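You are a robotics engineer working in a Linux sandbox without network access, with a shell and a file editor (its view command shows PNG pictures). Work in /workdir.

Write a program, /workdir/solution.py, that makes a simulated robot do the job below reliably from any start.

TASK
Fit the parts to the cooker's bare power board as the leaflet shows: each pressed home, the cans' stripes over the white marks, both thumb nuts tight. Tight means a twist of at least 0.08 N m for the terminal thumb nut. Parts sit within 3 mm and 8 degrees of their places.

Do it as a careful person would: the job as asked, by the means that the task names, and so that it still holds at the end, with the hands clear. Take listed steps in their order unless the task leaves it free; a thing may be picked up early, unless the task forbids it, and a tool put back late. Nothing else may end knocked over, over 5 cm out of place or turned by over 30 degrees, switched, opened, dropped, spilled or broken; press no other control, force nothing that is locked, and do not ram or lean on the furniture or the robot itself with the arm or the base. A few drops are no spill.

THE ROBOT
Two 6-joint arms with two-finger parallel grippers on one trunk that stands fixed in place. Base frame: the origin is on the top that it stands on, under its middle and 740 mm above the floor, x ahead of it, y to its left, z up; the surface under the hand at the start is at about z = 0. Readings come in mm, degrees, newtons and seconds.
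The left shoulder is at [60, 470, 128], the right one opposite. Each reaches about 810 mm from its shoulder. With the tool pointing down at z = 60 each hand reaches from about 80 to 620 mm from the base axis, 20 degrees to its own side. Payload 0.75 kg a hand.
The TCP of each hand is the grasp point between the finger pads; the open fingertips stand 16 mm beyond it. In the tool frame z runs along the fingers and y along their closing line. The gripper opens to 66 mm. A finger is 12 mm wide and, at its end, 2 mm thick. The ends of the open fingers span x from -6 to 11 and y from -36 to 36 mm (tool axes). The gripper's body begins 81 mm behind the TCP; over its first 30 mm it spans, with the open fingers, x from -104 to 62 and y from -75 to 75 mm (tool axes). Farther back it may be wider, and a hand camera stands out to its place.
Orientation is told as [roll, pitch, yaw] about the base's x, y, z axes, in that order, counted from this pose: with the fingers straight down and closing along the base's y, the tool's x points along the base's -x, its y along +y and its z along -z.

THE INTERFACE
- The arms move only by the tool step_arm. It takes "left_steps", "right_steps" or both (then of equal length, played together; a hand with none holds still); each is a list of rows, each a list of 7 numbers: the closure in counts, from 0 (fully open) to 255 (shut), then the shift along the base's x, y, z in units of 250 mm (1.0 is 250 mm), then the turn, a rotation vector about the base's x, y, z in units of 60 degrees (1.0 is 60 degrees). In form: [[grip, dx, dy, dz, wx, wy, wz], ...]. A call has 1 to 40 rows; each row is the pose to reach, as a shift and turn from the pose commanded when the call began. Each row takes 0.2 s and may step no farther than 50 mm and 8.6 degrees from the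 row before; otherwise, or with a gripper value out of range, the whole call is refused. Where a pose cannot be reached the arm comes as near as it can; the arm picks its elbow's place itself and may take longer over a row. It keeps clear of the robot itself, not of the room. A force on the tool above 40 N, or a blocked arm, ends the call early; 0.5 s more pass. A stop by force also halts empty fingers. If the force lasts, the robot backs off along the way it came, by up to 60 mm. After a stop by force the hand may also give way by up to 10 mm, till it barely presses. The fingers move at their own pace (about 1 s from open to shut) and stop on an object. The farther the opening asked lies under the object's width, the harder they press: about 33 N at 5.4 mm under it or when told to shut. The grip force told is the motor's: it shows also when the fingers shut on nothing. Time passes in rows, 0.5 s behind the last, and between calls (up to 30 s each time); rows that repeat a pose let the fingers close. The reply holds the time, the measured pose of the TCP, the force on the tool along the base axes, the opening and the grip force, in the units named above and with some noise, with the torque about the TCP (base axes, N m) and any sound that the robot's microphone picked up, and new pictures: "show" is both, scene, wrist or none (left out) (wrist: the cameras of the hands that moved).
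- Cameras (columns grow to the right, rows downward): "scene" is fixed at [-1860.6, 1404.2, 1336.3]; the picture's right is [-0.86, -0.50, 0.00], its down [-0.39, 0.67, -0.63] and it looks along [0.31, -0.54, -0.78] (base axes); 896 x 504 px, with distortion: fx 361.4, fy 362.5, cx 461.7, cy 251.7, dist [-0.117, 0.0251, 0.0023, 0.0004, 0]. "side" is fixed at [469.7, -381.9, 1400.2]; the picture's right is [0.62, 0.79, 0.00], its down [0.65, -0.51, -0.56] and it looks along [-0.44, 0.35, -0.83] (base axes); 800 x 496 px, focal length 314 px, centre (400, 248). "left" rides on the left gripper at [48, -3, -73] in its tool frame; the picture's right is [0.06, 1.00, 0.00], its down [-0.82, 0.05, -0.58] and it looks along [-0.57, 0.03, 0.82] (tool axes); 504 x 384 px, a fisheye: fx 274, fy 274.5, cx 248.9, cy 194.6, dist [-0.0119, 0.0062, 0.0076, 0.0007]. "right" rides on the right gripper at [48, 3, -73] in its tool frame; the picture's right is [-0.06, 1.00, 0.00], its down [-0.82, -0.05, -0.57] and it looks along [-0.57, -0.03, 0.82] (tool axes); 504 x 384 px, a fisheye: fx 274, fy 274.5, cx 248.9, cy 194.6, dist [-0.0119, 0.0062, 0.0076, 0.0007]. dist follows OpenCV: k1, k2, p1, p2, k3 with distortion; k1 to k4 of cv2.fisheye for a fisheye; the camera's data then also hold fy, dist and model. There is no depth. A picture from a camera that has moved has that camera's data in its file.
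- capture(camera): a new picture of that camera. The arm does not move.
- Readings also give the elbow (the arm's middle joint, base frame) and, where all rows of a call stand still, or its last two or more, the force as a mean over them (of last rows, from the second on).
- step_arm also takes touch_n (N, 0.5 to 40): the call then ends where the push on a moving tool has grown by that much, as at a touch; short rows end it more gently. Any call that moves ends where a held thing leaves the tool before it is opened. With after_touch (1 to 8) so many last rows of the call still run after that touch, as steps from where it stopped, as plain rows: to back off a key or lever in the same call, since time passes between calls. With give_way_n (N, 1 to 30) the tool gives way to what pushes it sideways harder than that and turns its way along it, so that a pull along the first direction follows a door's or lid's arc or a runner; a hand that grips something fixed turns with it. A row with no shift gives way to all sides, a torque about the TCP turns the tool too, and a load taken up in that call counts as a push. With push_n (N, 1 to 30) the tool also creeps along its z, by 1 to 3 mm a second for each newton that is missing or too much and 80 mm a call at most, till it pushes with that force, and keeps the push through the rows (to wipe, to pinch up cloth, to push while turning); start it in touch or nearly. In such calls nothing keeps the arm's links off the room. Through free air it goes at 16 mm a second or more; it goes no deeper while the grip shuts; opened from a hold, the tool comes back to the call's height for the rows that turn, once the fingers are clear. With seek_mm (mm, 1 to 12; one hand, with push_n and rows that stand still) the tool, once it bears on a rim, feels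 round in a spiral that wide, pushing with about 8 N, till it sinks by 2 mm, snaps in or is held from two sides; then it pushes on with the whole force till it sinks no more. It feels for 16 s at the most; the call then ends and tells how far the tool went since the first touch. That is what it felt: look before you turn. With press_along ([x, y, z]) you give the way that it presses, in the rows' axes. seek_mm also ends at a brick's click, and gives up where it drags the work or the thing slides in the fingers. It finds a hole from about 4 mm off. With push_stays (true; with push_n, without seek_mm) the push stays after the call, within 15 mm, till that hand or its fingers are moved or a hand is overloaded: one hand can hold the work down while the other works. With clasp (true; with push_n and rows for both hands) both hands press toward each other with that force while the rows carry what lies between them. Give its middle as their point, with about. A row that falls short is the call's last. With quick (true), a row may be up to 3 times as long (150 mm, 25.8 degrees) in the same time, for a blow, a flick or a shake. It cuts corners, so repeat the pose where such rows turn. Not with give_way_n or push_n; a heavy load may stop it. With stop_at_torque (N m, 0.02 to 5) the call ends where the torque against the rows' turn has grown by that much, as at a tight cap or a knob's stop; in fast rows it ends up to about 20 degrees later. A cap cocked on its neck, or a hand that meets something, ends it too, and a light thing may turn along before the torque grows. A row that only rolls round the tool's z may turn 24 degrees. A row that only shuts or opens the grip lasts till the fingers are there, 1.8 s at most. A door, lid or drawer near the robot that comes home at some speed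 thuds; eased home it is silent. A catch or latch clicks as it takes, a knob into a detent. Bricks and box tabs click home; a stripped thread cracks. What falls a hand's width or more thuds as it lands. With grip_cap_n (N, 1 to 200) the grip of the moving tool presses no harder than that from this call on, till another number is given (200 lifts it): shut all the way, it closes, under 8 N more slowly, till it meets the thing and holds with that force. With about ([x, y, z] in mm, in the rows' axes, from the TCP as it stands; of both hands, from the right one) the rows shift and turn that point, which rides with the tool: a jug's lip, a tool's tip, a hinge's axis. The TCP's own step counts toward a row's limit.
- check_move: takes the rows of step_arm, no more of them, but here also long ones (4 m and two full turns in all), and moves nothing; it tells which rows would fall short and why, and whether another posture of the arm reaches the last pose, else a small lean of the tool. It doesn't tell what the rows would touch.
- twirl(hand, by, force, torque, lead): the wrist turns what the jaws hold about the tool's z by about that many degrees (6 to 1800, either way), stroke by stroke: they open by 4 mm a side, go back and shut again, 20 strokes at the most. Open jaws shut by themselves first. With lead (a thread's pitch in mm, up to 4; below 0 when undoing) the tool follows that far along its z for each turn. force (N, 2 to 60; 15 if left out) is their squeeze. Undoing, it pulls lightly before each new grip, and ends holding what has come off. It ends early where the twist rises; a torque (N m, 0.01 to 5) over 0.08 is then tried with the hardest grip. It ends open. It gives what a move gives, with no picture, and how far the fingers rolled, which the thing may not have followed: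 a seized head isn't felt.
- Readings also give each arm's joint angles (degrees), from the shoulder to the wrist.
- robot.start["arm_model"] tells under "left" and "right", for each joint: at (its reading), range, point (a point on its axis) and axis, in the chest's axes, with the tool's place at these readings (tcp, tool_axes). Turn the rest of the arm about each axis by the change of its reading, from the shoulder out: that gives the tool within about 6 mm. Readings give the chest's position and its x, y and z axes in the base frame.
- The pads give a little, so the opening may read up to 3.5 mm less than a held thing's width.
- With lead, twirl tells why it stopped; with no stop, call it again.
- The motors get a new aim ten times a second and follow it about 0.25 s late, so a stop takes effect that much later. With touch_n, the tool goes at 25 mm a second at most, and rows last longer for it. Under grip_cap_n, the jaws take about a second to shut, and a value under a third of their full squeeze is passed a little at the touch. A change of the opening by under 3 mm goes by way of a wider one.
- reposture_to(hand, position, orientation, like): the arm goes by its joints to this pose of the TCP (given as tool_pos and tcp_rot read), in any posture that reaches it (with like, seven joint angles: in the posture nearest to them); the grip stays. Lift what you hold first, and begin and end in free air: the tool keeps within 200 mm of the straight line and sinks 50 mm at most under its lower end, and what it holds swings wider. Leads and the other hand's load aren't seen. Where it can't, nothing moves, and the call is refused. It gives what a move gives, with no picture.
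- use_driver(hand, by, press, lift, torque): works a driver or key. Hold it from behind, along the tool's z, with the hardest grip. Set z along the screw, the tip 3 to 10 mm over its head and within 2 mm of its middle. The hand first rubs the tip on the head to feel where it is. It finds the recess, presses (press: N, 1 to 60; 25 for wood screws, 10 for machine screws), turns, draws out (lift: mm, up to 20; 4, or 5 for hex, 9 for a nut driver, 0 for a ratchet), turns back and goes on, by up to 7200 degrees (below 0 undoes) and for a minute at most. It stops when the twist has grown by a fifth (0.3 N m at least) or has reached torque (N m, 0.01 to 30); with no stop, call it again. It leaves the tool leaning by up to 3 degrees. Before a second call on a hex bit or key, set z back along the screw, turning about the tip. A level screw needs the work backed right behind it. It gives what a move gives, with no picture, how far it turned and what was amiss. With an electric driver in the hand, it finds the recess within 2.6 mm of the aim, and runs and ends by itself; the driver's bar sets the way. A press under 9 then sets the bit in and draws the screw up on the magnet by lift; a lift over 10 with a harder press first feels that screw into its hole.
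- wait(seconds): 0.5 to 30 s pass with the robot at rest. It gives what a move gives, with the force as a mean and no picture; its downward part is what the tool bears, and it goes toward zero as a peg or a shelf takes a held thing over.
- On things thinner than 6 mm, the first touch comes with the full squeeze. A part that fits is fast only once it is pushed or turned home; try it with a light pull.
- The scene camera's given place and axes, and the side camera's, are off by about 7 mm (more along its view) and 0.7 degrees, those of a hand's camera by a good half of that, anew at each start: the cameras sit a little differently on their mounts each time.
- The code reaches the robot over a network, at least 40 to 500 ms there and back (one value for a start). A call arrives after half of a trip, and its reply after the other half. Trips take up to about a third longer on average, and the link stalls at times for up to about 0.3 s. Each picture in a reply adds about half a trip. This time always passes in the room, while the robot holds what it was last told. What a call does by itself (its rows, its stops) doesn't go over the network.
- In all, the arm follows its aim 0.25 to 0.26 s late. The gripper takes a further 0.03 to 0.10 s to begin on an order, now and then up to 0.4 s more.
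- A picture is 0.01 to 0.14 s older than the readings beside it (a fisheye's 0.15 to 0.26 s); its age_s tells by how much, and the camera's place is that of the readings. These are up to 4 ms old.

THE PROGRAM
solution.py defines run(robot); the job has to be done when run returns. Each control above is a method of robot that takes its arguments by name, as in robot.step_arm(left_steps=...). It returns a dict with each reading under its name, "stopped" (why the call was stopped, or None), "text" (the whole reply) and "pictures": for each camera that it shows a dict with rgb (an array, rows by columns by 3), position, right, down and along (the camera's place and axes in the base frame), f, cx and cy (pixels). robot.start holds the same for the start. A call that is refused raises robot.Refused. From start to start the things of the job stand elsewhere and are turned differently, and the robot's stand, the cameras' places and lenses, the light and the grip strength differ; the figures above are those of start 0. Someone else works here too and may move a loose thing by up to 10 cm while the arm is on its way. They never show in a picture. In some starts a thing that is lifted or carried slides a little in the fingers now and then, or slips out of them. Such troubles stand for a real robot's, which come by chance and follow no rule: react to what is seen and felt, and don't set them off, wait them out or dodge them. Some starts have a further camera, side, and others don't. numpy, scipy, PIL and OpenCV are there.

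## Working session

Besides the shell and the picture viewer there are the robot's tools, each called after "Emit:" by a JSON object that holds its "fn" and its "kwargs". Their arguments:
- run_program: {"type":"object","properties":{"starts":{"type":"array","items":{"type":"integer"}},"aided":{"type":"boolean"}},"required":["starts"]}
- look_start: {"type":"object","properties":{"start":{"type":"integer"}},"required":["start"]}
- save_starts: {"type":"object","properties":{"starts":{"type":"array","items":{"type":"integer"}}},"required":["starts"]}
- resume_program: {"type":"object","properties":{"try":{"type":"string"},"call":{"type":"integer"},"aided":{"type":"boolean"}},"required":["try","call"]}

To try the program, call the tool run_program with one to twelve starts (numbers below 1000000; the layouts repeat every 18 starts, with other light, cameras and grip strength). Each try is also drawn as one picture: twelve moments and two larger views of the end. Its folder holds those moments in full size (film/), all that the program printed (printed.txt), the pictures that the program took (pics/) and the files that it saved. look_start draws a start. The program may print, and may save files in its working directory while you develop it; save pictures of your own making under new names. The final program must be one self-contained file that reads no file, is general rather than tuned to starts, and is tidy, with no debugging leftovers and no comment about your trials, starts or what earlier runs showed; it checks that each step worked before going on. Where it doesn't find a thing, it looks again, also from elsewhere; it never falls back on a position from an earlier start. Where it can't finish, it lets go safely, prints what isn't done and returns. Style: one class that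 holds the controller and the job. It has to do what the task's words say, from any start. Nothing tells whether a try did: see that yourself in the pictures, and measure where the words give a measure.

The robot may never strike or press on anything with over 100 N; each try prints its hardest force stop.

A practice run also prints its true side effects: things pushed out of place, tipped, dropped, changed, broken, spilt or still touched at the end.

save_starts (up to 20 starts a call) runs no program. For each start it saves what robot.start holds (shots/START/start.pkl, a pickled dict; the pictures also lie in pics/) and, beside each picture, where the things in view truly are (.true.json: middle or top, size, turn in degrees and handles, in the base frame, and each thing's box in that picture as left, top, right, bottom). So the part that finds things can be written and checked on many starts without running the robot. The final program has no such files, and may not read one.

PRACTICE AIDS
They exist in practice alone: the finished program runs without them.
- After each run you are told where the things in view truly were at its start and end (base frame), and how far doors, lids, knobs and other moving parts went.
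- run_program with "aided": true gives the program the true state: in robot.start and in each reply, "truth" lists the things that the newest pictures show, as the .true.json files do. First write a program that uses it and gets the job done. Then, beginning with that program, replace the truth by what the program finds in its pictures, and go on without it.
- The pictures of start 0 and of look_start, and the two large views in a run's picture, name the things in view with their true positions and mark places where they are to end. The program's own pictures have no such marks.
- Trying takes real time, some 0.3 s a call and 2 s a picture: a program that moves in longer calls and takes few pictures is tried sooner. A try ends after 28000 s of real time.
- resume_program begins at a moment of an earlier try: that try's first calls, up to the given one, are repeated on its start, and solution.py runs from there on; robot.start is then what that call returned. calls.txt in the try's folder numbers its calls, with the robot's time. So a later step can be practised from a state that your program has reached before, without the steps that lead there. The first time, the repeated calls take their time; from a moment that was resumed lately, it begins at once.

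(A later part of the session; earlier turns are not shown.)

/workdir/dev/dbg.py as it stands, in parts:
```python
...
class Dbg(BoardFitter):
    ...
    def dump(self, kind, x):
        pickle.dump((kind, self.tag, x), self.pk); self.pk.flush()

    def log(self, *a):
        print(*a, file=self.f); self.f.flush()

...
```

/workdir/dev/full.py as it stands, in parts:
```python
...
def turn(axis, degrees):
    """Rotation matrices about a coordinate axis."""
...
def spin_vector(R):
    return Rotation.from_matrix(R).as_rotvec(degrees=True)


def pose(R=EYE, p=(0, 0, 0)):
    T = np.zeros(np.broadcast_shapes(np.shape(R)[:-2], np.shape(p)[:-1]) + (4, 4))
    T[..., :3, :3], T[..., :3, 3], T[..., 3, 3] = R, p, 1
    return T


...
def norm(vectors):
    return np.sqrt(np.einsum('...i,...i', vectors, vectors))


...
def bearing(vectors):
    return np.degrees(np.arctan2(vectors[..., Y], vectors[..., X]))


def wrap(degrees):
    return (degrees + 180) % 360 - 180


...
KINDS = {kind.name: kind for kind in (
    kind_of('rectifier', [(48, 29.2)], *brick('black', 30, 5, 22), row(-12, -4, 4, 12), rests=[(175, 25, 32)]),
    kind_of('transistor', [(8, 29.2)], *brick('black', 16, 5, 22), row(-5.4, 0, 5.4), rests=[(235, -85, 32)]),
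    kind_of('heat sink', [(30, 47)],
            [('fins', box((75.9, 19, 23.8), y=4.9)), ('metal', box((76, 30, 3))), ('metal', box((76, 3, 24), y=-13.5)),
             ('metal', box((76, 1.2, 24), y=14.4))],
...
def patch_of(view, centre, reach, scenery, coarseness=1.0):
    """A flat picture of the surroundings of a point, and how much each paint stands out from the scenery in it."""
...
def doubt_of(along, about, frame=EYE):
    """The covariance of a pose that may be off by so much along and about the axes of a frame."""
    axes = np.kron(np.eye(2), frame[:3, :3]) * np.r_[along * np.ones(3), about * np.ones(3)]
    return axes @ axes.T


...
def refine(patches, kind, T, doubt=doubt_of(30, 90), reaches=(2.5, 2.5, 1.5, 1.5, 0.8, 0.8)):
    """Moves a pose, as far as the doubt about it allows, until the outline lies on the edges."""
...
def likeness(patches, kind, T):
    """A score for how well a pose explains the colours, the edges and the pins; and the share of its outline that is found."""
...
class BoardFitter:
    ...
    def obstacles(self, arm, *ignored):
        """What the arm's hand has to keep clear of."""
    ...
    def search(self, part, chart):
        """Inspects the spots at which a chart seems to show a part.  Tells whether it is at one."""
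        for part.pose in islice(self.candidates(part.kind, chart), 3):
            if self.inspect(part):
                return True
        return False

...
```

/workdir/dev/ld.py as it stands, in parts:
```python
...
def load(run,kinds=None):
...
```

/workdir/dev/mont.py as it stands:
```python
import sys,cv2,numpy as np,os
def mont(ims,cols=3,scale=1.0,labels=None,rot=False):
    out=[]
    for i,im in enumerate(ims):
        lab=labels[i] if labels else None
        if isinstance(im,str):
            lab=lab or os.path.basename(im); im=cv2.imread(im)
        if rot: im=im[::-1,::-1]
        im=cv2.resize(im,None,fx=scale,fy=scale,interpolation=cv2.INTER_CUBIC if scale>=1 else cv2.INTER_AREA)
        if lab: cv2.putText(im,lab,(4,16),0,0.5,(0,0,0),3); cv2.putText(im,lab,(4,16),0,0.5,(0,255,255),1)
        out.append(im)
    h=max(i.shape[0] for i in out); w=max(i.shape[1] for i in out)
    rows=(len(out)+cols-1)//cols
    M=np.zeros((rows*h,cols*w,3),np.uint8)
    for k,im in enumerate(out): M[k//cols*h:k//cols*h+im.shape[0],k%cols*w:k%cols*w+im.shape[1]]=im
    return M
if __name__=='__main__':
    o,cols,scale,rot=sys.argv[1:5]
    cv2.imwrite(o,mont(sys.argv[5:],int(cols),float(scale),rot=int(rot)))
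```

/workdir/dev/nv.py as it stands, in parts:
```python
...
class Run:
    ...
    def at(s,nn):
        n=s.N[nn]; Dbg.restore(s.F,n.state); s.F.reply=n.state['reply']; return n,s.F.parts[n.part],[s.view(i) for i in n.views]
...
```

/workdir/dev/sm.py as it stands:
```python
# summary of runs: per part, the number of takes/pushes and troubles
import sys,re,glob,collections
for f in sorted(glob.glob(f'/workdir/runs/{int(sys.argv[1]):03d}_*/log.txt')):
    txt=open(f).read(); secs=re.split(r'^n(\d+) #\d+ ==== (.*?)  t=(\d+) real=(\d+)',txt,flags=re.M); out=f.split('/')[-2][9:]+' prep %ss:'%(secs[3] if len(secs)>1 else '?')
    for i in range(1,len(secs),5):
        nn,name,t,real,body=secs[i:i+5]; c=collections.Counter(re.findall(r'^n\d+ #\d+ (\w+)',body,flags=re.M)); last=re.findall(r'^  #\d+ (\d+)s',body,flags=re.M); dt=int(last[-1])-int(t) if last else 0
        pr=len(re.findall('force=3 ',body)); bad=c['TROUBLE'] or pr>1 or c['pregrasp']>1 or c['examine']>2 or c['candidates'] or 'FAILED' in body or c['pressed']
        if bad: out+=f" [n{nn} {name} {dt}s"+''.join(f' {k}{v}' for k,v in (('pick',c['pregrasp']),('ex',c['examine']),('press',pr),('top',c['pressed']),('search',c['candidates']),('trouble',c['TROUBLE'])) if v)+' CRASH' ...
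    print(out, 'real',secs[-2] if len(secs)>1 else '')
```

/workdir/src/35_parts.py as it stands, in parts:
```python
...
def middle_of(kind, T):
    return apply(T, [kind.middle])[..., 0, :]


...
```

```bash
cd /workdir/dev; sed -i "s/c\['pregrasp'\]>1 or c\['examine'\]>2 or c\['candidates'\] or 'FAILED' in body or c\['pressed'\]/c['pregrasp']>c['examine']+1 or c['examine']>2 or c['candidates'] or 'FAILED' in body or c['pressed']>1/; s/force=3 /force=1 /" sm.py; python3 sm.py 26
```

```text
72 prep 361s: [n74 heat sink 197s pick3 ex2 press2] [n260 fuse 196s pick2 ex1 press3 top1] real 4669
73 prep 353s: [n71 heat sink 615s pick2 search14 trouble8 CRASH FAILED] [n106 clip 631s pick5 press9 top4 CRASH FAILED] [n273 clip 643s pick7 press8 top4 trouble2 CRASH FAILED] [n538 fuse 170s pick2 press4 top2] [n623 buzzer 130s pick2 ex1 press2] [n711 brown can 626s search11 trouble5 CRASH FAILED] real 5793
74 prep 392s: [n73 heat sink 149s pick1 trouble12 FAILED] [n123 clip 615s pick6 press11 top5 CRASH FAILED] [n317 clip 617s pick6 press10 top5 CRASH FAILED] [n633 transformer 107s pick1 press2] [n700 blue can 309s pick4 ex1 press1 search1 trouble2] [n758 blue can 407s pick12 ex2 press1 trouble9] real 6236
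75 prep 377s: [n277 buzzer 237s pick2 ex2 press5] [n447 blue box 156s pick2 ex1 press2] real 4381
76 prep 376s: [n32 rectifier 96s pick1 press2] [n154 nut 500s pick5 ex2 trouble1] [n312 transformer 342s pick7 ex6 press1 trouble5] [n409 blue can 206s pick2 ex2 press3] real 5228
77 prep 371s: [n90 clip 123s pick1 press3 top2] [n119 clip 129s pick1 press3 top2] [n333 blue can 203s pick2 ex2 press3] real 4115
78 prep 360s: [n31 rectifier 109s pick1 press2 top1] [n277 transformer 176s pick3 ex2 press1 trouble1] [n391 brown can 337s pick2 ex2 press7] [n497 yellow box 151s pick2 ex1 press2] real 4995
79 prep 378s: real 4268
80 prep 454s: [n127 clip 135s pick1 press3 top2] [n300 buzzer 207s pick2 ex2 press3] [n347 blue can 266s pick1 ex2 press3] [n397 blue can 167s pick3 ex2 press1 trouble1] [n427 brown can 142s pick2 press1 trouble1] real 5067
```

```bash
cd /workdir/dev; cat > S <<'E'
#!/bin/bash
# S run:start "part name" occurrence [grep] [exclude]
r=${1%:*}; s=${1#*:}; f=$(printf '/workdir/runs/%03d_start%s/log.txt' $r $s)
a=$(grep -E "==== $2" $f | sed -n "${3:-1}p" | sed -E 's/^n([0-9]+).*/\1/'); b=$(grep -E "==== " $f | sed -E 's/^n([0-9]+).*/\1/' | awk -v a=$a '$1>a{print;exit}')
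./M $1 $a ${b:-99999} "${4:-.}" "${5:-anchor|hover|misfit|push|====}"
E
chmod +x S; ./S 26:79 "blue can" 1 . "anchor|misfit|===="; echo; ./S 26:77 buzzer 1 . "anchor|misfit|===="
```

```text
n311 again d[-0.6 0.3 0.1] r[0 0 -2] T[3 -5 -2] tilt 90 sc=110 sh=0.71
n313 chain LR 11.7 (w12 t105 p[0 0 4]) (w12 t0 p[0 0 16]) picktilt 17
n314 pregrasp d[0.1 0.1 0.7] r[0 0 0] T[4 -6 -2] tilt 90 sh=0.81 opening=20.50
n315 take off=[0.4 0 -1.3] opening=11.20
n316 feel d[0 0.2 -0.8] r[1 3 -2] T[4 -5 -2] tilt 90 sc=95 sh=0.76
n317 chain LR 10.9 (w12 t108 p[-1 0 4]) (w12 t0 p[0 0 16])
n318 examine d[-1.4 1.5 1] r[-2 -3 0] T[-1 -3 -1] tilt 60 sure=True slid=False sc=[38.1 71.5]
n319 pregrasp d[-0.7 0.1 -0.5] r[0 0 0] T[-1 -4 -1] tilt 60 sh=0.76 opening=18.50
n320 take off=[0.2 0.5 -0.6] opening=11.20
n321 feel d[-0.2 -0.1 -0.1] r[0 1 0] T[0 -4 0] tilt 60 sc=85 sh=0.88
n322 chain R 0.2 (w12 t1 p[0 0 17])
n324 feel d[0.1 0.1 0.1] r[0 0 0] T[1 -3 0] tilt 1 sc=44 sh=0.72
n325 hover miss=[0.6 -2.3 31.6]
n327 feel d[-0.1 0 0] r[0 1 0] T[1 -3 0] tilt 1 sc=39 sh=0.70
n328 hover miss=[0.1 0.1 -0.3]
n329 push force=1 off=[1.3 -0.2 5.5]
n330 push force=8 off=[1.1 0.1 4.7]
n331 push force=13 off=[1.3 0.2 1.8]
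n332 push force=17 off=[1.3 -0.1 -1.1] sounds=snap
n335 sits d[0.4 1.1 -0.5] r[1 -1 0] T[1 -3 0] tilt 0 sc=28 sh=0.69 flipped=23.12

n286 again d[-0.2 0 0.6] r[-1 0 0] T[4 -5 1] tilt 0 sc=72 sh=0.76
n288 chain R 1.3 (w14 t15 p[0 0 8]) picktilt 14
n289 pregrasp d[0.1 0.5 0.2] r[0 0 0] T[4 -5 1] tilt 0 sh=0.87 opening=28.00
n290 take off=[0.1 -0.2 -0.7] opening=12.40
n291 feel d[-0.1 0.4 0] r[0 -1 0] T[4 -5 1] tilt 3 sc=62 sh=0.82
n292 chain R 0.9 (w14 t14 p[0 0 8])
n293 examine d[-0.5 0.2 0.1] r[2 0 80] T[4 -2 -1] tilt 43 sure=False slid=False sc=[58.2 72.4]
n294 chain R 3.2 (w14 t14 p[0 0 8])
n296 feel d[-0.3 0.1 0.1] r[0 0 0] T[4 -4 -1] tilt 3 sc=49 sh=0.91
n297 hover miss=[1.1 -1.9 30.7]
n299 feel d[-0.1 0 0] r[0 0 0] T[4 -3 0] tilt 3 sc=47 sh=0.89
n300 hover miss=[-0.1 0.3 0.9]
n301 push force=1 off=[0.6 0.9 6.4]
n302 push force=8 off=[0.7 1.2 5.6]
n303 push force=13 off=[0.8 0.9 3.9]
n304 push force=17 off=[0.9 0.4 0.5] sounds=snap
n307 sits d[-0.6 -1 -0.3] r[-2 0 0] T[3 -4 0] tilt 1 sc=66 sh=0.84 flipped=66.69
```

```bash
cd /workdir/dev; cat nv.py | head -40; cat > fin.py <<'E'
# last truth of every fitted part in each start of a run
from ld import *
import glob,collections
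for d in sorted(glob.glob('/workdir/runs/%03d_start*'%int(sys.argv[1]))):
    f=open(d+'/log.pkl','rb'); last={}; hold=None
    while 1:
        try: k,t,x=pickle.load(f)
        except EOFError: break
        if k=='view':
            for t in x.get('truth') or ():
                if 'holder' in t['name']: hold=t
                if hold and 40<t['centre'][2]<64 and abs(t['centre'][0]-hold['centre'][0])<80 and abs(t['centre'][1]-hold['centre'][1])<110:
                    last[t['name'],round((t['centre'][0]-hold['centre'][0])/60)*('nut' in t['name']),int(t['centre'][1]-hold['centre'][1]<-25)]=t
    print(d[-2:],' '.join('%s:%.0f/%.0f'%(''.join(w[:2] for w in n.split()[:2]),(t['yaw']-hold['yaw']+90)%180-90,t['tilt']) for (n,_,_),t in sorted(last.items()) if 'nut' not in n))
E
python3 fin.py 26;python3 fin.py 20; python3 fin.py 19
```

```text
import os,sys; os.environ['OPENBLAS_NUM_THREADS']='1'
exec(compile(open('/workdir/dev/full.py').read(),'/workdir/dev/full.py','exec')); exec(compile(open('/workdir/dev/dbg.py').read(),'/workdir/dev/dbg.py','exec'))
import glob
RAW=False
class Run:
    def __init__(s,name):
        a,b=name.split(':'); s.dir=glob.glob(f'/workdir/runs/{int(a):03d}*_start{b}')[0]; f=open(s.dir+'/log.pkl','rb'); s.N={}; s.V={}; s.C=[None]; s.f=f; s.name=name
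        while 1:
            at=f.tell()
            try: k,t,x=pickle.load(f)
            except Exception: break
            if k=='start': s.F=BoardFitter(Record(start=x))
            if k=='prep': s.F.__dict__.update(x)
            if k=='survey': s.survey=x
            if k=='note': s.N[x.nn]=x
            if k=='view': s.V[x['id']]=at
            if k=='call': s.C.append(x)
    def view(s,i):
        s.f.seek(s.V[i]); v=Record(**pickle.load(s.f)[2]); v.free=np.unpackbits(v.free).reshape(384,504); v.arm=s.F.arms[v.arm=='right']; return v
    def at(s,nn):
        n=s.N[nn]; Dbg.restore(s.F,n.state); s.F.reply=n.state['reply']; return n,s.F.parts[n.part],[s.view(i) for i in n.views]
def tile(v,kind,Ts,size=220,reach=None,label=''):
    c=middle_of(kind,Ts[0]); r=reach or kind.radius*1.15+7; eye=v.pose[:3,3]; z=unit(c-eye); x=unit(np.cross(v.pose[:3,1],z)); A=np.c_[x,np.cross(z,x),z]; res=2*r/(size-1)
    im=sample(np.ascontiguousarray(v.rgb[...,::-1]),project(v,apply(pose(A,c),grid((r,r),res)))); im=np.uint8(255*(im/255.)**.75)
    for T,col in zip(Ts,((0,0,255),(255,255,0),(0,255,0))):
        if T is None or RAW: continue
        P=(apply(T,kind.outline.points[strokes_seen(Record(eye=eye),kind,T)])-eye)@A
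        for u in (P[:,:2]/P[:,2:]*norm(c-eye)+r)/res: cv2.circle(im,np.int32(u*16).tolist(),10,col,-1,16,4)
    cv2.putText(im,label,(2,12),0,.4,(255,255,255),1); return im
def sheet(ims,cols,name='/tmp/o.png'):
    ims=list(ims); ims+=[ims[0]*0]*(-len(ims)%cols); cv2.imwrite(name,np.vstack([np.hstack(ims[i:i+cols]) for i in range(0,len(ims),cols)]))
if __name__=='__main__':
    ims=[]; reach=None; size=220
    for a in sys.argv[1:]:
        if ':' in a: R=Run(a)
        elif a[0]=='r' and a!='raw': reach=float(a[1:]) or None
        elif a=='raw': RAW=True
        elif a=='fit': RAW=False
        elif a[0]=='s': size=int(a[1:])
        else:
72 blbo:0/0 blbo:0/0 blca:0/0 blca:0/0 brre:0/1 brca:0/0 cefu:0/19 diva:0/1 fihe:0/0 potr:0/0 rich:0/1 robu:0/0 smtr:0/1 spcl:0/0 spcl:0/0 yebo:0/2
73 blca:0/0 blca:0/2 brre:0/0 cefu:0/15 diva:0/0 potr:0/0 robu:0/0 smtr:0/2 spcl:0/0 spcl:0/0
74 blca:0/0 blca:0/3 brre:0/0 brca:0/1 cefu:0/15 diva:0/2 potr:0/0 robu:0/2 smtr:0/2 spcl:0/0 spcl:0/0 yebo:0/2
75 blbo:0/0 blbo:0/0 blca:0/3 blca:0/0 brre:0/1 brca:0/2 cefu:0/15 diva:0/2 fihe:0/0 potr:0/1 rich:0/0 robu:0/4 smtr:0/2 spcl:0/0 spcl:0/0 yebo:0/2
76 blbo:0/2 blbo:0/0 blca:0/1 blca:0/0 brre:0/2 brca:0/1 cefu:0/16 diva:0/1 fihe:0/0 potr:0/0 rich:0/1 robu:0/1 smtr:0/1 spcl:0/0 spcl:0/0 yebo:0/1
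77 blbo:0/0 blbo:0/0 blca:0/3 blca:0/0 brre:0/1 brca:0/0 cefu:0/16 diva:0/1 fihe:0/0 potr:0/0 rich:0/2 robu:-17/1 smtr:0/2 spcl:0/0 spcl:0/0 yebo:0/1
78 blbo:0/2 blbo:0/1 blca:0/1 blca:0/2 brre:0/2 brca:0/2 cefu:0/19 diva:0/1 fihe:0/0 potr:0/0 rich:0/1 robu:0/1 smtr:0/1 spcl:0/0 spcl:0/0 yebo:0/1
79 blbo:0/2 blbo:0/1 blca:26/0 blca:0/1 brre:0/0 brca:0/0 cefu:0/15 diva:0/0 fihe:0/0 potr:0/0 rich:0/2 robu:0/2 smtr:0/2 spcl:0/0 spcl:-1/0 yebo:0/1
80 blbo:0/2 blbo:0/1 blca:0/2 blca:0/0 brre:0/2 brca:0/0 cefu:0/15 diva:0/1 fihe:0/0 potr:0/0 rich:0/1 robu:0/3 smtr:0/2 spcl:0/0 spcl:0/0 yebo:0/2
46 blca:0/1 brre:0/0 cefu:0/13 potr:0/0 spcl:0/0 spcl:-1/0
48 blca:0/0 blca:0/1 brre:0/1 cefu:0/20 fihe:0/0 potr:0/0 spcl:0/0 spcl:0/0
49 blca:0/2 blca:0/3 brre:0/0 cefu:0/16 fihe:0/0 potr:0/1 spcl:-1/0 spcl:0/0
50 blca:0/0 blca:0/0 brre:0/1 cefu:0/15 fihe:0/0 potr:0/0 spcl:0/0 spcl:0/0
51 blca:0/0 blca:0/0 brre:0/0 cefu:0/15 fihe:0/0 potr:0/0 spcl:0/0 spcl:1/0
52 blca:0/0 blca:0/1 brre:0/0 cefu:0/13 fihe:0/0 potr:0/0 spcl:-1/0 spcl:0/0
53 blca:0/0 blca:0/3 brre:0/1 cefu:0/14 fihe:0/0 potr:0/0 spcl:1/0 spcl:0/0
54 blca:0/0 blca:0/1 brre:0/0 cefu:0/14 fihe:0/0 potr:0/0 spcl:-1/0 spcl:0/0
62 blca:0/0 blca:0/1 brre:0/0 cefu:0/15 fihe:0/0 potr:0/0 spcl:-1/0 spcl:-1/0
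65 blca:0/4 brre:0/3 brre:0/3 cefu:0/15 cibo:2/3 fihe:0/0 fihe:0/0 potr:0/0 spcl:1/0 spcl:1/0
38 blbo:0/1 blbo:0/0 blca:0/2 blca:0/1 brre:0/1 brca:0/0 cefu:0/15 diva:0/0 fihe:0/0 potr:0/0 rich:0/2 robu:0/0 smtr:0/2 spcl:0/5 spcl:1/0 yebo:0/2
39 blbo:0/0 blbo:0/1 blca:0/1 blca:0/0 brre:0/0 brca:0/0 cefu:0/15 diva:0/4 fihe:0/0 potr:0/0 rich:0/3 robu:0/1 smtr:0/0 spcl:0/0 spcl:0/0 yebo:0/0
40 blbo:0/0 blbo:0/0 blca:0/0 blca:0/3 brre:0/0 brca:0/0 cefu:0/15 diva:0/2 fihe:0/0 potr:0/1 rich:0/2 robu:0/1 smtr:0/0 spcl:0/0 spcl:0/6 yebo:0/3
42 blbo:0/1 blbo:0/0 blca:0/1 blca:0/0 brre:0/2 brca:0/0 cefu:0/15 diva:0/2 fihe:0/0 potr:0/1 robu:0/2 smtr:0/0 spcl:0/0 yebo:0/1
43 blbo:0/0 blbo:0/1 blca:0/0 blca:0/1 brre:0/0 brca:0/1 cefu:0/15 diva:0/1 fihe:0/0 potr:0/1 rich:0/0 robu:0/1 smtr:0/2 spcl:0/0 yebo:0/0
44 blbo:0/1 blbo:0/0 blca:0/2 brre:0/1 brca:0/1 cefu:0/31 diva:6/0 fihe:0/0 potr:0/0 rich:0/0 robu:0/2 smtr:0/1 spcl:-2/0 spcl:0/6 yebo:0/1
45 blbo:0/0 blbo:0/0 blca:0/0 blca:0/1 brre:0/0 brca:0/3 cefu:0/15 diva:0/0 fihe:0/0 potr:0/2 rich:0/0 robu:0/0 smtr:0/0 spcl:-1/0 yebo:0/0
47 blbo:0/0 blbo:0/0 blca:0/2 brre:0/1 brca:0/0 cefu:0/16 diva:0/0 fihe:0/0 potr:0/0 rich:0/2 robu:0/1 smtr:0/1 spcl:1/0 spcl:1/0 yebo:0/1
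```

```bash
cd /workdir/dev; cat > ps.py <<'E'
import sys,re,glob,collections
out=collections.defaultdict(list)
for run in sys.argv[1].split(','):
  for f in sorted(glob.glob(f'/workdir/runs/{int(run):03d}_*/log.txt')):
    name=None; cur=None; prev=''
    for l in open(f):
        m=re.match(r'n(\d+) #\d+ (\S+) (.*)',l)
        if not m: continue
        if m[2]=='====': name=m[3].split('  ')[0]
        if m[2]=='push':
            o=[float(x) for x in re.search(r'off=\[(.*?)\]',l)[1].split()]
            if 'force=1 ' in l:
                cur=['%s.%s'%(f.split('/')[-2][9:],m[1]),'(%.1f)'%(o[0]**2+o[1]**2)**.5] if prev=='hover' else None
                if cur: out[name].append(cur)
            if cur: cur.append('%.1f'%o[2]+'*'*('snap' in l))
        prev=m[2]
for n in sys.argv[2].split(','): print(n+':',' | '.join(' '.join(c) for c in out[n]))
E
python3 ps.py 26 "buzzer,blue can,brown can,varistor,transformer,yellow box,choke"
```

```text
buzzer: 72.364 (0.8) 5.0 3.6 1.7 -1.6* | 73.642 (3.2) 5.6 5.5 5.4 | 73.655 (1.9) 6.0 5.1 -0.2* | 74.694 (1.3) 6.3 4.3 0.7* | 75.296 (3.1) 8.3 8.0 7.9 | 75.306 (3.8) 6.8 6.7 6.7 | 75.318 (3.4) 6.9 6.8 6.8 | 75.328 (1.5) 7.3 7.2 7.0 | 75.338 (2.5) 5.8 5.3 3.6 0.2* | 76.376 (1.8) 5.0 3.8 1.4 -1.8* | 77.301 (1.1) 6.4 5.6 3.9 0.5* | 78.325 (1.3) 5.4 4.3 2.3 -1.2* | 79.303 (1.4) 5.9 5.1 2.0 0.4* | 80.319 (5.8) 8.2 7.8 7.0 | 80.329 (1.4) 8.2 7.9 7.8 | 80.341 (2.0) 6.7 4.5 0.6*
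blue can: 72.390 (1.4) 6.1 3.2 -0.5* | 72.418 (2.9) 5.5 2.7 -0.6* | 73.680 (0.2) 6.3 2.2 0.8* | 73.705 (1.6) 4.8 2.4 -1.7* | 74.751 (1.4) 5.3 4.5 0.6 -1.4* | 74.827 (0.7) 5.1 3.5 0.5* | 75.364 (0.3) 5.6 4.2 0.6* | 75.389 (1.7) 4.3 2.4 -1.1* | 76.402 (1.0) 5.1 3.0 2.5 -1.9* | 76.431 (3.2) 5.5 5.1 5.0 | 76.447 (2.4) 5.6 5.1 4.9 | 76.459 (0.4) 5.7 1.2* | 77.327 (0.9) 4.9 2.5 -1.5* | 77.355 (2.9) 6.6 6.3 6.2 | 77.365 (2.2) 7.0 6.8 6.7 | 77.377 (1.0) 6.5 3.7 0.5* | 78.354 (1.2) 5.1 3.1 -0.2* | 78.385 (1.9) 4.5 2.7 -0.9* | 79.329 (1.3) 5.5 4.7 1.8 -1.1* | 79.358 (1.0) 5.5 3.2 0.6 -1.5* | 80.363 (1.9) 5.8 5.4 5.1 | 80.376 (2.6) 7.6 7.3 5.9 | 80.391 (1.1) 6.2 2.3 1.1* | 80.420 (1.5) 5.9 3.7 1.8 -0.5*
brown can: 72.446 (1.0) 5.7 3.4 0.1* | 74.855 (0.9) 4.7 3.6 -0.2* | 75.417 (1.1) 4.7 1.2* | 76.483 (0.5) 4.6 1.7 1.3 -1.9* | 77.402 (0.7) 3.9 3.3 -1.3* | 78.413 (1.9) 5.1 4.6 4.6 4.4 4.3 4.2 | 78.429 (1.9) 5.4 5.3 5.1 | 78.441 (0.5) 6.7 6.2 6.2 | 78.451 (1.6) 7.8 7.5 7.4 | 78.467 (1.6) 8.4 7.9 6.6 | 78.477 (1.3) 7.5 7.5 7.2 | 78.490 (0.4) 7.0 6.8 4.7 0.9* | 79.384 (0.6) 5.1 2.9 -0.7* | 80.449 (1.0) 4.6 3.5 -1.4*
varistor: 72.254 (1.4) 5.5 3.6 0.2* | 73.533 (1.2) 4.3 0.7* | 74.608 (0.4) 5.0 0.9* | 75.231 (0.7) 3.8 1.0 -0.7* | 76.287 (0.6) 4.3 2.9 -0.2* | 77.240 (1.0) 5.4 3.5 0.1* | 78.251 (1.6) 7.2 2.3 1.2* | 79.235 (1.8) 5.8 2.0 0.1* | 80.249 (0.9) 5.0 1.5*
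transformer: 72.336 (0.8) 5.5 2.1 0.9* | 73.617 (1.3) 5.8 3.3 -0.4* | 74.650 (1.9) 7.8 7.6 7.5 | 74.663 (1.7) 7.4 7.2 0.9 0.0* | 75.271 (0.9) 5.6 3.4 0.7* | 76.351 (1.7) 0.8 0.5 -0.8* | 77.279 (1.5) 6.8 4.0 0.4* | 78.300 (1.8) 6.6 4.8 -0.2* | 79.278 (0.4) 7.1 2.6 1.6* | 80.293 (0.4) 4.1 1.2 -1.6 -2.6*
yellow box: 72.471 (0.9) 4.0 2.8 0.4* | 74.883 (1.9) 5.0 2.7 0.5* | 75.441 (0.2) 1.4 -1.5 -2.3* | 76.509 (1.3) 5.2 0.4* | 77.430 (0.8) 3.1 1.8 -1.2* | 78.519 (3.2) 4.2 4.1 4.0 3.9 4.0 3.9 | 78.532 (0.1) 3.4 2.1 -1.8* | 79.409 (1.7) 5.5 0.9 0.0* | 80.477 (1.1) 5.6 3.4 1.0*
choke: 72.554 (0.5) 6.1 3.7 0.7* | 75.535 (1.4) 4.5 2.1 -1.1* | 76.591 (0.9) 4.3 -0.3* | 77.511 (0.9) 5.8 4.3 -0.8* | 78.611 (0.5) 3.2 2.4 -2.0 -2.9* | 79.500 (1.0) 5.4 3.6 0.5* | 80.565 (1.5) 4.8 4.0 -0.6*
```

```bash
cd /workdir/runs; cat 026_*/log.txt | grep -E "^  #" | grep -oE "heard.*" | sed -E 's/[0-9.]+/N/g' | sort | uniq -c | sort -rn | head -20; for a in "79 329 332" "77 301 304" "79 358 361" "76 376 379"; do set -- $a; echo; sed -n "/^n$2 /,/^n$3 /p" 026_start$1/log.txt | grep "^  #" | cut -d' ' -f7- | cut -c1-200; grep -A2 "^n$3 " 026_start$1/log.txt | tail -2 | cut -d' ' -f7- | cut -c1-200; done
```

```text
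    137 heard: snap
      7 heard: pop
      6 heard: snap, pop
      1 heard: thud | stopped in row N (left hand): the held thing left the tool; the commanded pose is now the measured one

[266.2, 21.9, 76.2] [2.0, -3.0, -91.0] F [-3.9, -12.3, 6.5] op 11.2 23.6  
[266.5, 22.0, 73.3] [2.0, -2.9, -91.0] F [2.5, 3.7, 10.9] op 11.2 24.1  
[266.4, 21.7, 70.5] [1.9, -3.2, -91.1] F [0.9, 2.6, 13.4] op 11.2 24.3  heard: snap
[266.5, 21.3, 70.3] [1.8, -3.3, -91.1] F [4.8, 12.8, 3.6] op 11.2 23.5  
[266.8, 21.2, 70.4] [2.0, -3.3, -91.1] F [-2.7, -7.4, -2.0] op 15.3 0.0  

[296.2, -11.2, 69.0] [2.6, 13.4, -151.7] F [0.4, 0.1, 12.7] op 12.4 32.7  
[296.3, -11.6, 67.4] [2.6, 13.2, -151.7] F [-0.4, 1.7, 13.7] op 12.4 32.9  
[296.4, -12.0, 63.9] [2.8, 12.9, -151.8] F [0.7, -1.0, 12.6] op 12.4 33.5  heard: snap
[296.6, -12.2, 63.4] [2.9, 12.9, -151.9] F [2.2, 3.5, 1.6] op 12.4 33.2  
[296.6, -12.2, 63.5] [2.9, 12.9, -151.9] F [0.6, 0.4, -0.7] op 17.4 0.0  

[266.0, -10.2, 73.9] [0.7, -4.8, -90.2] F [1.3, 1.0, 7.5] op 11.2 23.9  
[266.0, -10.7, 71.3] [0.7, -4.9, -90.2] F [1.7, 5.0, 9.0] op 11.2 23.9  
[266.1, -11.0, 69.2] [0.6, -5.1, -90.2] F [-3.4, -8.3, 9.1] op 11.2 24.1  heard: snap
[266.0, -11.0, 69.1] [0.6, -5.2, -90.2] F [1.1, 2.0, -1.0] op 11.2 23.9  
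[266.0, -11.3, 68.7] [0.6, -5.2, -90.2] F [3.1, 9.6, 0.7] op 15.3 0.0  

[199.7, -5.3, 68.0] [1.8, -2.4, 75.2] F [-1.2, -3.9, 7.8] op 12.5 27.4  
[199.8, -5.9, 65.6] [1.8, -2.1, 75.5] F [0.4, 2.6, 11.0] op 12.5 27.2  
[199.8, -6.3, 62.3] [1.8, -1.7, 75.2] F [1.3, 1.4, 11.7] op 12.5 27.0  heard: snap
[199.9, -6.3, 62.4] [1.8, -1.7, 75.5] F [-1.3, -5.4, 0.2] op 12.5 27.1  
[199.7, -6.3, 62.4] [1.8, -1.7, 75.5] F [0.6, 2.3, 0.1] op 17.5 0.1  
```

```bash
cd /workdir/dev; python3 nv.py raw s260 26:79 318 327 335 26:77 293 299 307; python3 -c "
import cv2; print(cv2.imread('/tmp/o.png').shape)"
```

```text
(780, 1300, 3)
```

View /tmp/o.png

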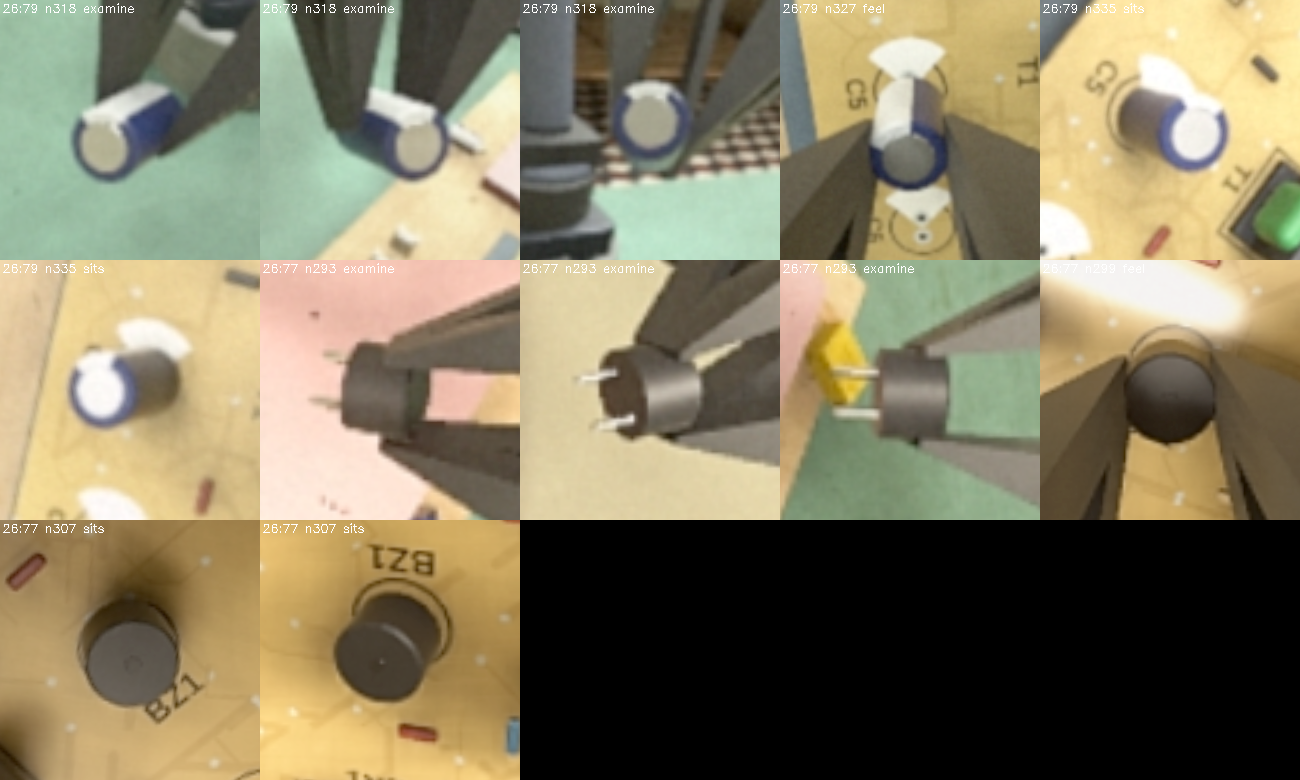

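```bash
cd /workdir/dev; cat > t_yaw.py <<'E'
from nv import *
out=[]
for d in sorted(glob.glob('/workdir/runs/026_start*')+glob.glob('/workdir/runs/020_start*')+glob.glob('/workdir/runs/019_start*')):
    R=Run('%d:%s'%(int(d.split('/')[-1][:3]),d.split('start')[1])); line=''; ex=None; first=True
    for nn,n in R.N.items():
        kind=R.F.parts[n.part].kind
        if not(kind.round and kind.pins): continue
        if n.what=='examine': ex=nn; first=True
        if n.what.startswith('===='): ex=None; first=True
        if n.what=='feel' and n.T[2,2]>.98 and 60<n.T[2,3]<85 and first:
            _,part,views=R.at(nn); c=middle_of(kind,n.T)
            if norm(c-(R.F.board@part.place)[:3,3])>60: continue
            ts=[t for t in views[0].truth or () if kind.name in t['name'] and norm(t['centre']-c)<15]
            if not ts: continue
            e=wrap(ts[0]['yaw']-bearing(n.T[:,0])-(-90-bearing(R.F.board[:,0])))
            if kind.either_way: e=(e+90)%180-90
            line+=' %s n%d(ex%s) %+.0f'%(kind.name[:2],nn,ex,e); out.append((R.name,nn,ex,e)); first=False
    print(R.name,line)
pickle.dump(out,open('/tmp/yaw.pkl','wb'))
E
timeout 550 python3 t_yaw.py; sed -n '/^def patch_of/,/^def centred/p;/^def strokes_seen/,/^def in_foam/p;/^def same_way/,/^def shifted_pose/p' ../src/35_parts.py
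```

```text
19:38  bu n421(ex416) +4 bl n447(ex442) +10 bl n481(ex476) -2 bl n510(ex505) -28 br n558(ex553) -3
19:39  bu n364(ex359) +12 bu n444(ex439) +2 bl n469(ex464) +27 bl n540(ex535) +0 bl n567(ex562) -0 br n591(ex586) -3
19:40  bu n570(ex565) -11 bl n599(ex594) -0 bl n626(ex621) -0 br n650(ex645) +9 br n655(ex652) +0 br n747(ex744) +5
19:42  bu n369(ex364) -8 bl n396(ex391) +9 bl n435(ex430) -2 br n460(ex455) +13 br n537(ex532) -1
19:43  bu n434(ex431) +2 bu n439(ex436) +3 bl n474(ex471) -4 bl n501(ex496) -0 br n525(ex520) -1
19:44  bu n577(exNone) +3 bl n604(ex599) -0 br n687(ex682) +13
19:45  bu n503(ex493) +5 bu n579(ex576) -1 bl n656(ex651) -0 bl n681(ex676) -1 br n711(ex706) -3
19:47  bu n410(ex405) -9 bl n436(ex431) -18 bl n504(ex499) -1 br n625(ex620) -1
20:46  bl n446(ex440) +1
20:48  bl n194(ex188) +3 bl n223(ex217) -1
20:49  bl n188(ex182) +1 bl n217(ex211) -0
20:50  bl n216(ex210) -2 bl n241(ex235) +2
20:51  bl n206(ex200) -1 bl n241(ex235) -0
20:52  bl n218(ex212) +1 bl n246(ex240) -4 bl n268(ex265) +1
20:53  bl n197(ex191) -0 bl n225(ex219) +0
20:54  bl n212(ex206) -0
20:62  bl n260(exNone) +1 bl n288(ex282) +0
20:65  bl n183(ex177) +4 bl n229(ex226) +5
26:72  bl n385(ex379) +1 bl n410(ex404) +0 br n438(ex432) -1
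26:73  bu n637(ex631) +1 bl n675(ex669) +1 bl n700(ex694) -0
26:74  bu n686(ex683) -0 bl n740(ex734) +2 bl n822(ex816) -0 br n847(ex841) -2
26:75  bu n291(ex285) +5 bu n313(ex310) +5 bl n359(ex353) +1 bl n384(ex378) +0 br n409(ex403) +1
26:76  bu n371(ex365) -2 bl n397(ex391) +3 bl n423(ex417) -16 bl n454(ex451) -2 br n478(ex472) +1
26:77  bu n296(ex293) -17 bl n322(ex316) -1 bl n347(ex341) +0 bl n372(ex369) -1 br n397(ex391) +2
26:78  bu n320(ex314) -2 bl n346(ex340) +1 bl n374(ex368) +1 br n405(ex399) +11 br n436(ex433) +5
26:79  bu n295(ex292) -2 bl n324(ex318) +28 bl n350(ex344) -1 br n379(ex373) -1
26:80  bu n314(ex308) +11 bu n336(ex333) +0 bl n358(ex355) +1 bl n383(ex380) -3 bl n415(ex409) -0 br n441(exNone) +1
def patch_of(view, centre, reach, scenery, coarseness=1.0):
    """A flat picture of the surroundings of a point, and how much each paint stands out from the scenery in it."""
    eye = view.pose[:3, 3]
    along = unit(centre - eye)
    right = unit(np.cross(view.pose[:3, Y], along))
    patch = Record(eye=eye, axes=np.c_[right, np.cross(along, right), along], distance=norm(centre - eye))
    focal = view.lens.focal[0] / coarseness
    patch.step = patch.distance / focal
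    half = int(reach / patch.step)
    patch.matrix = np.array([[focal, 0, half], [0, focal, half], [0, 0, 1]]) @ inverse(pose(patch.axes, eye))[:3]
    pixels = project(view, apply(pose(patch.axes, centre), grid((half, half), 1) * patch.step))
    rgb, patch.free = sample(view.rgb, pixels), sample(view.free, pixels)
    shades = SHADE_OF[rgb]
    patch.free[[0, -1]] = patch.free[:, [0, -1]] = 0
    patch.image = blur(shades, 0.6)
    expected = np.full(patch.free.shape, -1, np.int32)
    for thing in scenery:
        there, nearer = box_distance(apply(thing.into, [centre, centre - 10 * along]), thing.half)
        behind = nearer > there or thing.high[Z] < max(centre[Z], FOAM_Z + 3)
        draw_hull(expected, patch, thing.corners, int(behind) * (thing.paints | IN_SHADE))
        draw_hull(expected, patch, thing.top, int(behind) * thing.paints)
    patch.free &= cv2.erode(np.uint8(expected != 0), np.ones((5, 5)))
    likely = view.arm.palette[shades[..., 0], shades[..., 1], shades[..., 2]].transpose(2, 0, 1)
    light = rgb.sum(2, np.float32)
    for paint in (PAINT[name] for name in GROUNDS[:3]):
        bare = (expected == 1 << paint) & (patch.free > 0) & (likely[paint] > -9)
        if bare.sum() > 50:
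            likely[paint] -= np.clip((0.6 - light / np.median(light[bare])) / 0.05, 0, 4)
    slack = np.ones((2 * int(1.5 / patch.step + 1) + 1,) * 2)
    possible = np.array([cv2.dilate(np.uint8(expected >> paint & 1), slack) for paint in PAINT.values()])
    evidence = np.clip((likely - (likely - 4 + 4 * possible).max(0) - 0.15) / 3, -1, 1)
    metal, stripes = np.maximum(evidence[PAINT['metal']], -0.7) / 2, striped(patch.image[..., 1], 6 / patch.step)
    evidence[PAINT['metal']], evidence[PAINT['fins']] = metal - stripes / 2, (metal + stripes) / 2
    patch.evidence = evidence * patch.free
    return patch


def cover(patches, skin, poses):
    """For each pose, the area (mm2) in which a part so posed explains the colours better than the scenery does."""
    total = 0
    telling = np.float32(np.clip(2 * poses[:, Z, :3] @ unit(skin.normals).T - 0.5, 0.1 + 0.9 * (skin.paints != PAINT['metal']), 1))
    for patch in patches:
        M, eyes = np.float32(patch.matrix @ poses), np.float32(apply(inverse(poses), [patch.eye])[:, 0])
        u, v, depth = (M[..., :3] @ skin.points.T + M[..., 3:]).swapaxes(0, 1)
        u, v = (np.clip(w / depth + 0.5, 0, len(patch.free) - 1).astype(np.int32) for w in (u, v))
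        facing = np.maximum(eyes @ skin.normals.T - (skin.points * skin.normals).sum(1), 0)
        total += (telling * facing / (depth * depth * depth) * patch.evidence[skin.paints, v, u]).sum(1) * patch.distance ** 2
    return total / len(patches)


def centred(kind, R, middle):
def strokes_seen(patch, kind, T):
    """Which strokes of a part's outline show in a patch."""
    outline = kind.outline
    sight = unit(apply(inverse(T), [patch.eye]) - outline.points)
    a, b = (outline.normals * sight[:, None]).sum(2).T
    seen = (a * b < 0) | outline.sharp & (np.maximum(a, b) >= 0)
    origins = outline.points + 0.15 * unit(outline.normals.sum(1))
    seen[seen] = np.isinf(cast(kind.solids, origins[seen], sight[seen])[0])
    return np.flatnonzero(seen)


def trace(patch, kind, T, seen, reach):
    """Looks within reach (mm) to both sides of each stroke for its edge or wire."""
    points, wire = apply(T, kind.outline.points[seen]), kind.outline.wire[seen]
    pin = wire & (kind.outline.points[seen, Z] < 0)
    pixels, reach = on_patch(patch, points), max(reach, 1.3 * patch.step)
    ways = on_patch(patch, points + kind.outline.ways[seen] @ T[:3, :3].T) - pixels
    across = unit(ways)[:, ::-1] * (1, -1)
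    steps = np.arange(-int(3 * reach / patch.step) - 6, int(3 * reach / patch.step) + 7) / 2
    profile = sample(patch.image, pixels[:, None] + across[:, None] * steps[:, None])
    before, after = profile[:, 5:-5] - profile[:, :-10], profile[:, 5:-5] - profile[:, 10:]
    ridge = np.maximum(norm(before + after) - norm(before - after), 0) / 2 * (pin[:, None] | (before[..., 1] > 0))
    strength = np.where(wire[:, None], ridge, norm(profile[:, 7:-3] - profile[:, 3:-7]))
    offsets = steps[6:-6] * patch.step
    peak = (strength[:, 1:-1] >= strength[:, :-2]) & (strength[:, 1:-1] >= strength[:, 2:])
    merit = peak * (1 - 1 / (1 + (strength[:, 1:-1] / 2.2) ** 2)) * np.exp(-(offsets / reach) ** 2)
    index, best = np.arange(len(seen)), merit.argmax(1)
    nudge = np.clip(summit(*(strength[index, best + i] for i in range(3))), -0.5, 0.5)
    return Record(points=points, offsets=offsets[best] + nudge * patch.step / 2, merit=merit[index, best],
                  across=across, spots=pixels * patch.step, pin=pin,
                  lengths=norm(ways) * patch.step * sample(patch.free, pixels), whole=norm(ways).sum() * patch.step)


def doubt_of(along, about, frame=EYE):
    """The covariance of a pose that may be off by so much along and about the axes of a frame."""
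    axes = np.kron(np.eye(2), frame[:3, :3]) * np.r_[along * np.ones(3), about * np.ones(3)]
    return axes @ axes.T


UPRIGHT = doubt_of((1.8, 1.8, 0.7), (0.5, 0.5, 2))


def refine(patches, kind, T, doubt=doubt_of(30, 90), reaches=(2.5, 2.5, 1.5, 1.5, 0.8, 0.8)):
    """Moves a pose, as far as the doubt about it allows, until the outline lies on the edges."""
    moved, prior = np.zeros(6), np.linalg.inv(doubt)
    for index, reach in enumerate(reaches):
        if index % 3 == 0:
            seen = [strokes_seen(patch, kind, T) for patch in patches]
        middle, A, b = middle_of(kind, T), prior + np.diag([1, 1, 1, 0.02, 0.02, 0.02]), -prior @ moved
        for patch, strokes in zip(patches, seen):
            found = trace(patch, kind, T, strokes, reach)
            sight = (found.points - patch.eye) @ patch.axes
            across = np.c_[found.across, -(found.across * sight[:, :2]).sum(1) / sight[:, Z]] @ patch.axes.T
            J = np.hstack([across, np.radians(np.cross(found.points - middle, across))])
            weighted = J.T * found.lengths * found.merit
            A, b = A + weighted @ J, b + weighted @ found.offsets
        step = np.linalg.solve(A, b)
        T, moved = centred(kind, spin(step[3:]) @ T[:3, :3], middle + step[:3]), moved + step
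    return T


def crowding(found):
    """For each stroke, how many lines of the outline run together there in the picture."""
    sideways, lengthwise = found.across @ found.spots.T, found.across @ (found.spots[:, ::-1] * (1, -1)).T
    apart = (sideways - sideways.diagonal()[:, None]) ** 2 + (lengthwise - lengthwise.diagonal()[:, None]) ** 2 / 16
    return np.maximum(np.exp(-apart) * (found.across @ found.across.T) ** 2 @ found.lengths / 7, 1)


def likeness(patches, kind, T):
    """A score for how well a pose explains the colours, the edges and the pins; and the share of its outline that is found."""
    found = [trace(patch, kind, T, strokes_seen(patch, kind, T), 0.8) for patch in patches]
    lengths = np.concatenate([each.lengths / crowding(each) for each in found]) / len(patches)
    merit, pin = (np.concatenate([getattr(each, name) for each in found]) for name in ('merit', 'pin'))
    score = cover(patches, kind.skins[1], T[None])[0] / 4 + lengths @ np.where(pin, 5 * (merit - 0.15), merit - 0.3)
    return score, lengths @ merit / max(lengths.sum(), 0.5 * np.mean([each.whole for each in found]))


def in_foam(T):
def same_way(kind, A, B):
    """Whether two poses of a part differ by little more than its symmetry."""
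    R = A[:3, :3].T @ B[:3, :3]
    return R[Z, Z] > 0.9 and (kind.name == 'nut' or (abs(R[X, X]) if kind.either_way else R[X, X]) > 0.9)


def gap(kind, A, B):
    """How far apart the middles of two poses of a part are, and the angle between the poses."""
    return norm(middle_of(kind, A) - middle_of(kind, B)), norm(spin_vector(A[..., :3, :3] @ B[:3, :3].T))


def best_pose(patches, kind, starts, penalty=lambda T: 0):
    """The pose that fits best, sought from some starts; its score; and its lead over all unlike poses."""
    def ranked(poses):
        return sorted(((T, likeness(patches, kind, T)[0] - penalty(T)) for T in poses), key=lambda fit: -fit[1])

    def twins(T, turns):
        return centred(kind, T[:3, :3] @ turns, middle_of(kind, T))

    def polished(poses):
        rough = ranked(refine(patches, kind, T, reaches=(3, 2, 1.2)) for T in poses)
        return ranked(refine(patches, kind, T) for T, _ in rough[:6])

    random, fits, scores = np.random.default_rng(0), polished(starts), [-np.inf] * 2
    while fits[0][1] > scores[-2] + 2 and len(scores) < 9:
        T, score = fits[0]
        scores.append(score)
        trials = twins(T, np.vstack([random.choice(SWIVELS, 16, False), spin(random.normal(0, 150 / kind.radius, (20, 3)))]))
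        trials[:, :3, 3] += random.normal(0, 1, (len(trials), 3)) * random.uniform(0, 3, (len(trials), 1))
        alike = ranked(twins(T, ROLLS if kind.round else HALF_TURNS))[:4]
        fits = sorted(fits + polished(trials) + polished(twin for twin, _ in alike), key=lambda fit: -fit[1])
    alike = ranked(twins(fits[0][0], ROLLS if kind.round else HALF_TURNS))
    T, score = alike[0]
    if kind.name == 'fuse':
        T = max(twins(T, turn(X, np.arange(360))), key=lambda twin: twin[Z, Z])
    return T, score, score - max(s for other, s in fits + alike if not same_way(kind, T, other))


def shifted_pose(patches, kind, T, ways, doubt):
```

```bash
cd /workdir/dev; cat > t_yaw2.py <<'E'
from nv import *
from multiprocessing import Pool
D=pickle.load(open('/tmp/yaw.pkl','rb'))
def job(name):
    R=Run(name); out=[]
    for _,nn,ex,e in [d for d in D if d[0]==name and d[2]]:
        n,part,views=R.at(ex); F=R.F; kind=part.kind; T=n.T
        pe=[patch_of(v,middle_of(kind,T),kind.radius+20,F.obstacles(v.arm,part)) for v in views]
        n2,part,views=R.at(nn); ph=[patch_of(v,middle_of(kind,n2.T),kind.radius+20,F.obstacles(v.arm)) for v in views]
        out.append((name,ex,kind.name,e,T,pe,n2.T,ph))
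    return out
O=sum(Pool(2).map(job,sorted({d[0] for d in D})),[]); pickle.dump(O,open('/tmp/yaw2.pkl','wb')); print(len(O))
E
timeout 550 python3 t_yaw2.py; cat > t_yaw3.py <<'E'
from nv import *
from multiprocessing import Pool
O=pickle.load(open('/tmp/yaw2.pkl','rb'))
def scan(patches,kind,T,d):
    fits=[refine(patches,kind,T@pose(turn(Z,a)),d) for a in range(-45,46,9)]
    s=np.array([likeness(patches,kind,f)[0] for f in fits]); b=s.argmax()
    return spin_vector(T[:3,:3].T@fits[b][:3,:3])[2], s[b]-s[5]
def job(o):
    name,ex,k,e,T,pe,T2,ph=o; kind=KINDS[k]
    return (name,ex,k[:2],e,*scan(pe,kind,T,doubt_of(1.5,(2,2,8),T)),*scan(ph,kind,T2,doubt_of(.3,(.5,.5,8),T2)))
r=Pool(2).map(job,O)
for x in r:
    if max(abs(x[3]),abs(x[4]),abs(x[6]))>6: print('%s ex%d %s true %+.0f | exam %+.0f (%.1f) | hover %+.0f (%.1f)'%x)
E
timeout 500 python3 t_yaw3.py
```

```text
95
19:38 ex416 bu true +4 | exam -36 (0.1) | hover -45 (2.0)
19:38 ex442 bl true +10 | exam +14 (0.2) | hover +10 (2.8)
19:38 ex505 bl true -28 | exam -1 (0.1) | hover -28 (21.3)
19:39 ex359 bu true +12 | exam +17 (0.4) | hover +45 (0.9)
19:39 ex439 bu true +2 | exam +9 (0.6) | hover -45 (0.6)
19:39 ex464 bl true +27 | exam +28 (2.7) | hover -9 (2.0)
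19:40 ex565 bu true -11 | exam +27 (0.9) | hover -18 (1.6)
19:40 ex645 br true +9 | exam +2 (0.0) | hover +12 (1.0)
19:42 ex364 bu true -8 | exam +9 (0.9) | hover +9 (0.9)
19:42 ex391 bl true +9 | exam +8 (1.2) | hover +4 (0.0)
19:42 ex455 br true +13 | exam +15 (2.9) | hover +12 (1.0)
19:43 ex431 bu true +2 | exam +0 (0.0) | hover +36 (0.4)
19:43 ex436 bu true +3 | exam +4 (0.3) | hover +36 (0.1)
19:44 ex682 br true +13 | exam +8 (0.0) | hover +13 (0.7)
19:45 ex493 bu true +5 | exam +2 (0.0) | hover -18 (2.1)
19:47 ex405 bu true -9 | exam +10 (0.6) | hover +18 (2.4)
19:47 ex431 bl true -18 | exam -13 (0.0) | hover -18 (2.4)
20:49 ex182 bl true +1 | exam +0 (0.0) | hover -43 (0.3)
20:50 ex235 bl true +2 | exam +10 (0.1) | hover +2 (1.0)
26:73 ex631 bu true +1 | exam -9 (0.4) | hover -45 (2.4)
26:74 ex683 bu true -0 | exam +3 (0.1) | hover +36 (0.6)
26:75 ex285 bu true +5 | exam -36 (0.4) | hover +36 (0.0)
26:75 ex310 bu true +5 | exam +2 (0.0) | hover +36 (0.6)
26:76 ex365 bu true -2 | exam +36 (0.5) | hover +27 (1.6)
26:76 ex417 bl true -16 | exam -3 (0.2) | hover -11 (0.0)
26:77 ex293 bu true -17 | exam -17 (1.4) | hover +27 (0.9)
26:78 ex314 bu true -2 | exam -18 (1.6) | hover +36 (0.1)
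26:78 ex399 br true +11 | exam +10 (2.5) | hover +11 (1.2)
26:78 ex433 br true +5 | exam +3 (4.4) | hover +6 (1.3)
26:79 ex292 bu true -2 | exam +0 (0.0) | hover +45 (1.3)
26:79 ex318 bl true +28 | exam +1 (0.8) | hover +25 (19.9)
26:80 ex308 bu true +11 | exam +27 (0.5) | hover +0 (0.0)
26:80 ex333 bu true +0 | exam +2 (0.7) | hover -36 (0.3)
```

```bash
cd /workdir/dev; python3 nv.py fit s250 r17 26:79 318 319 321 19:38 505 506 508 26:76 417 418 420 raw 26:78 314 26:80 308.01
```

```text
(no output)
```

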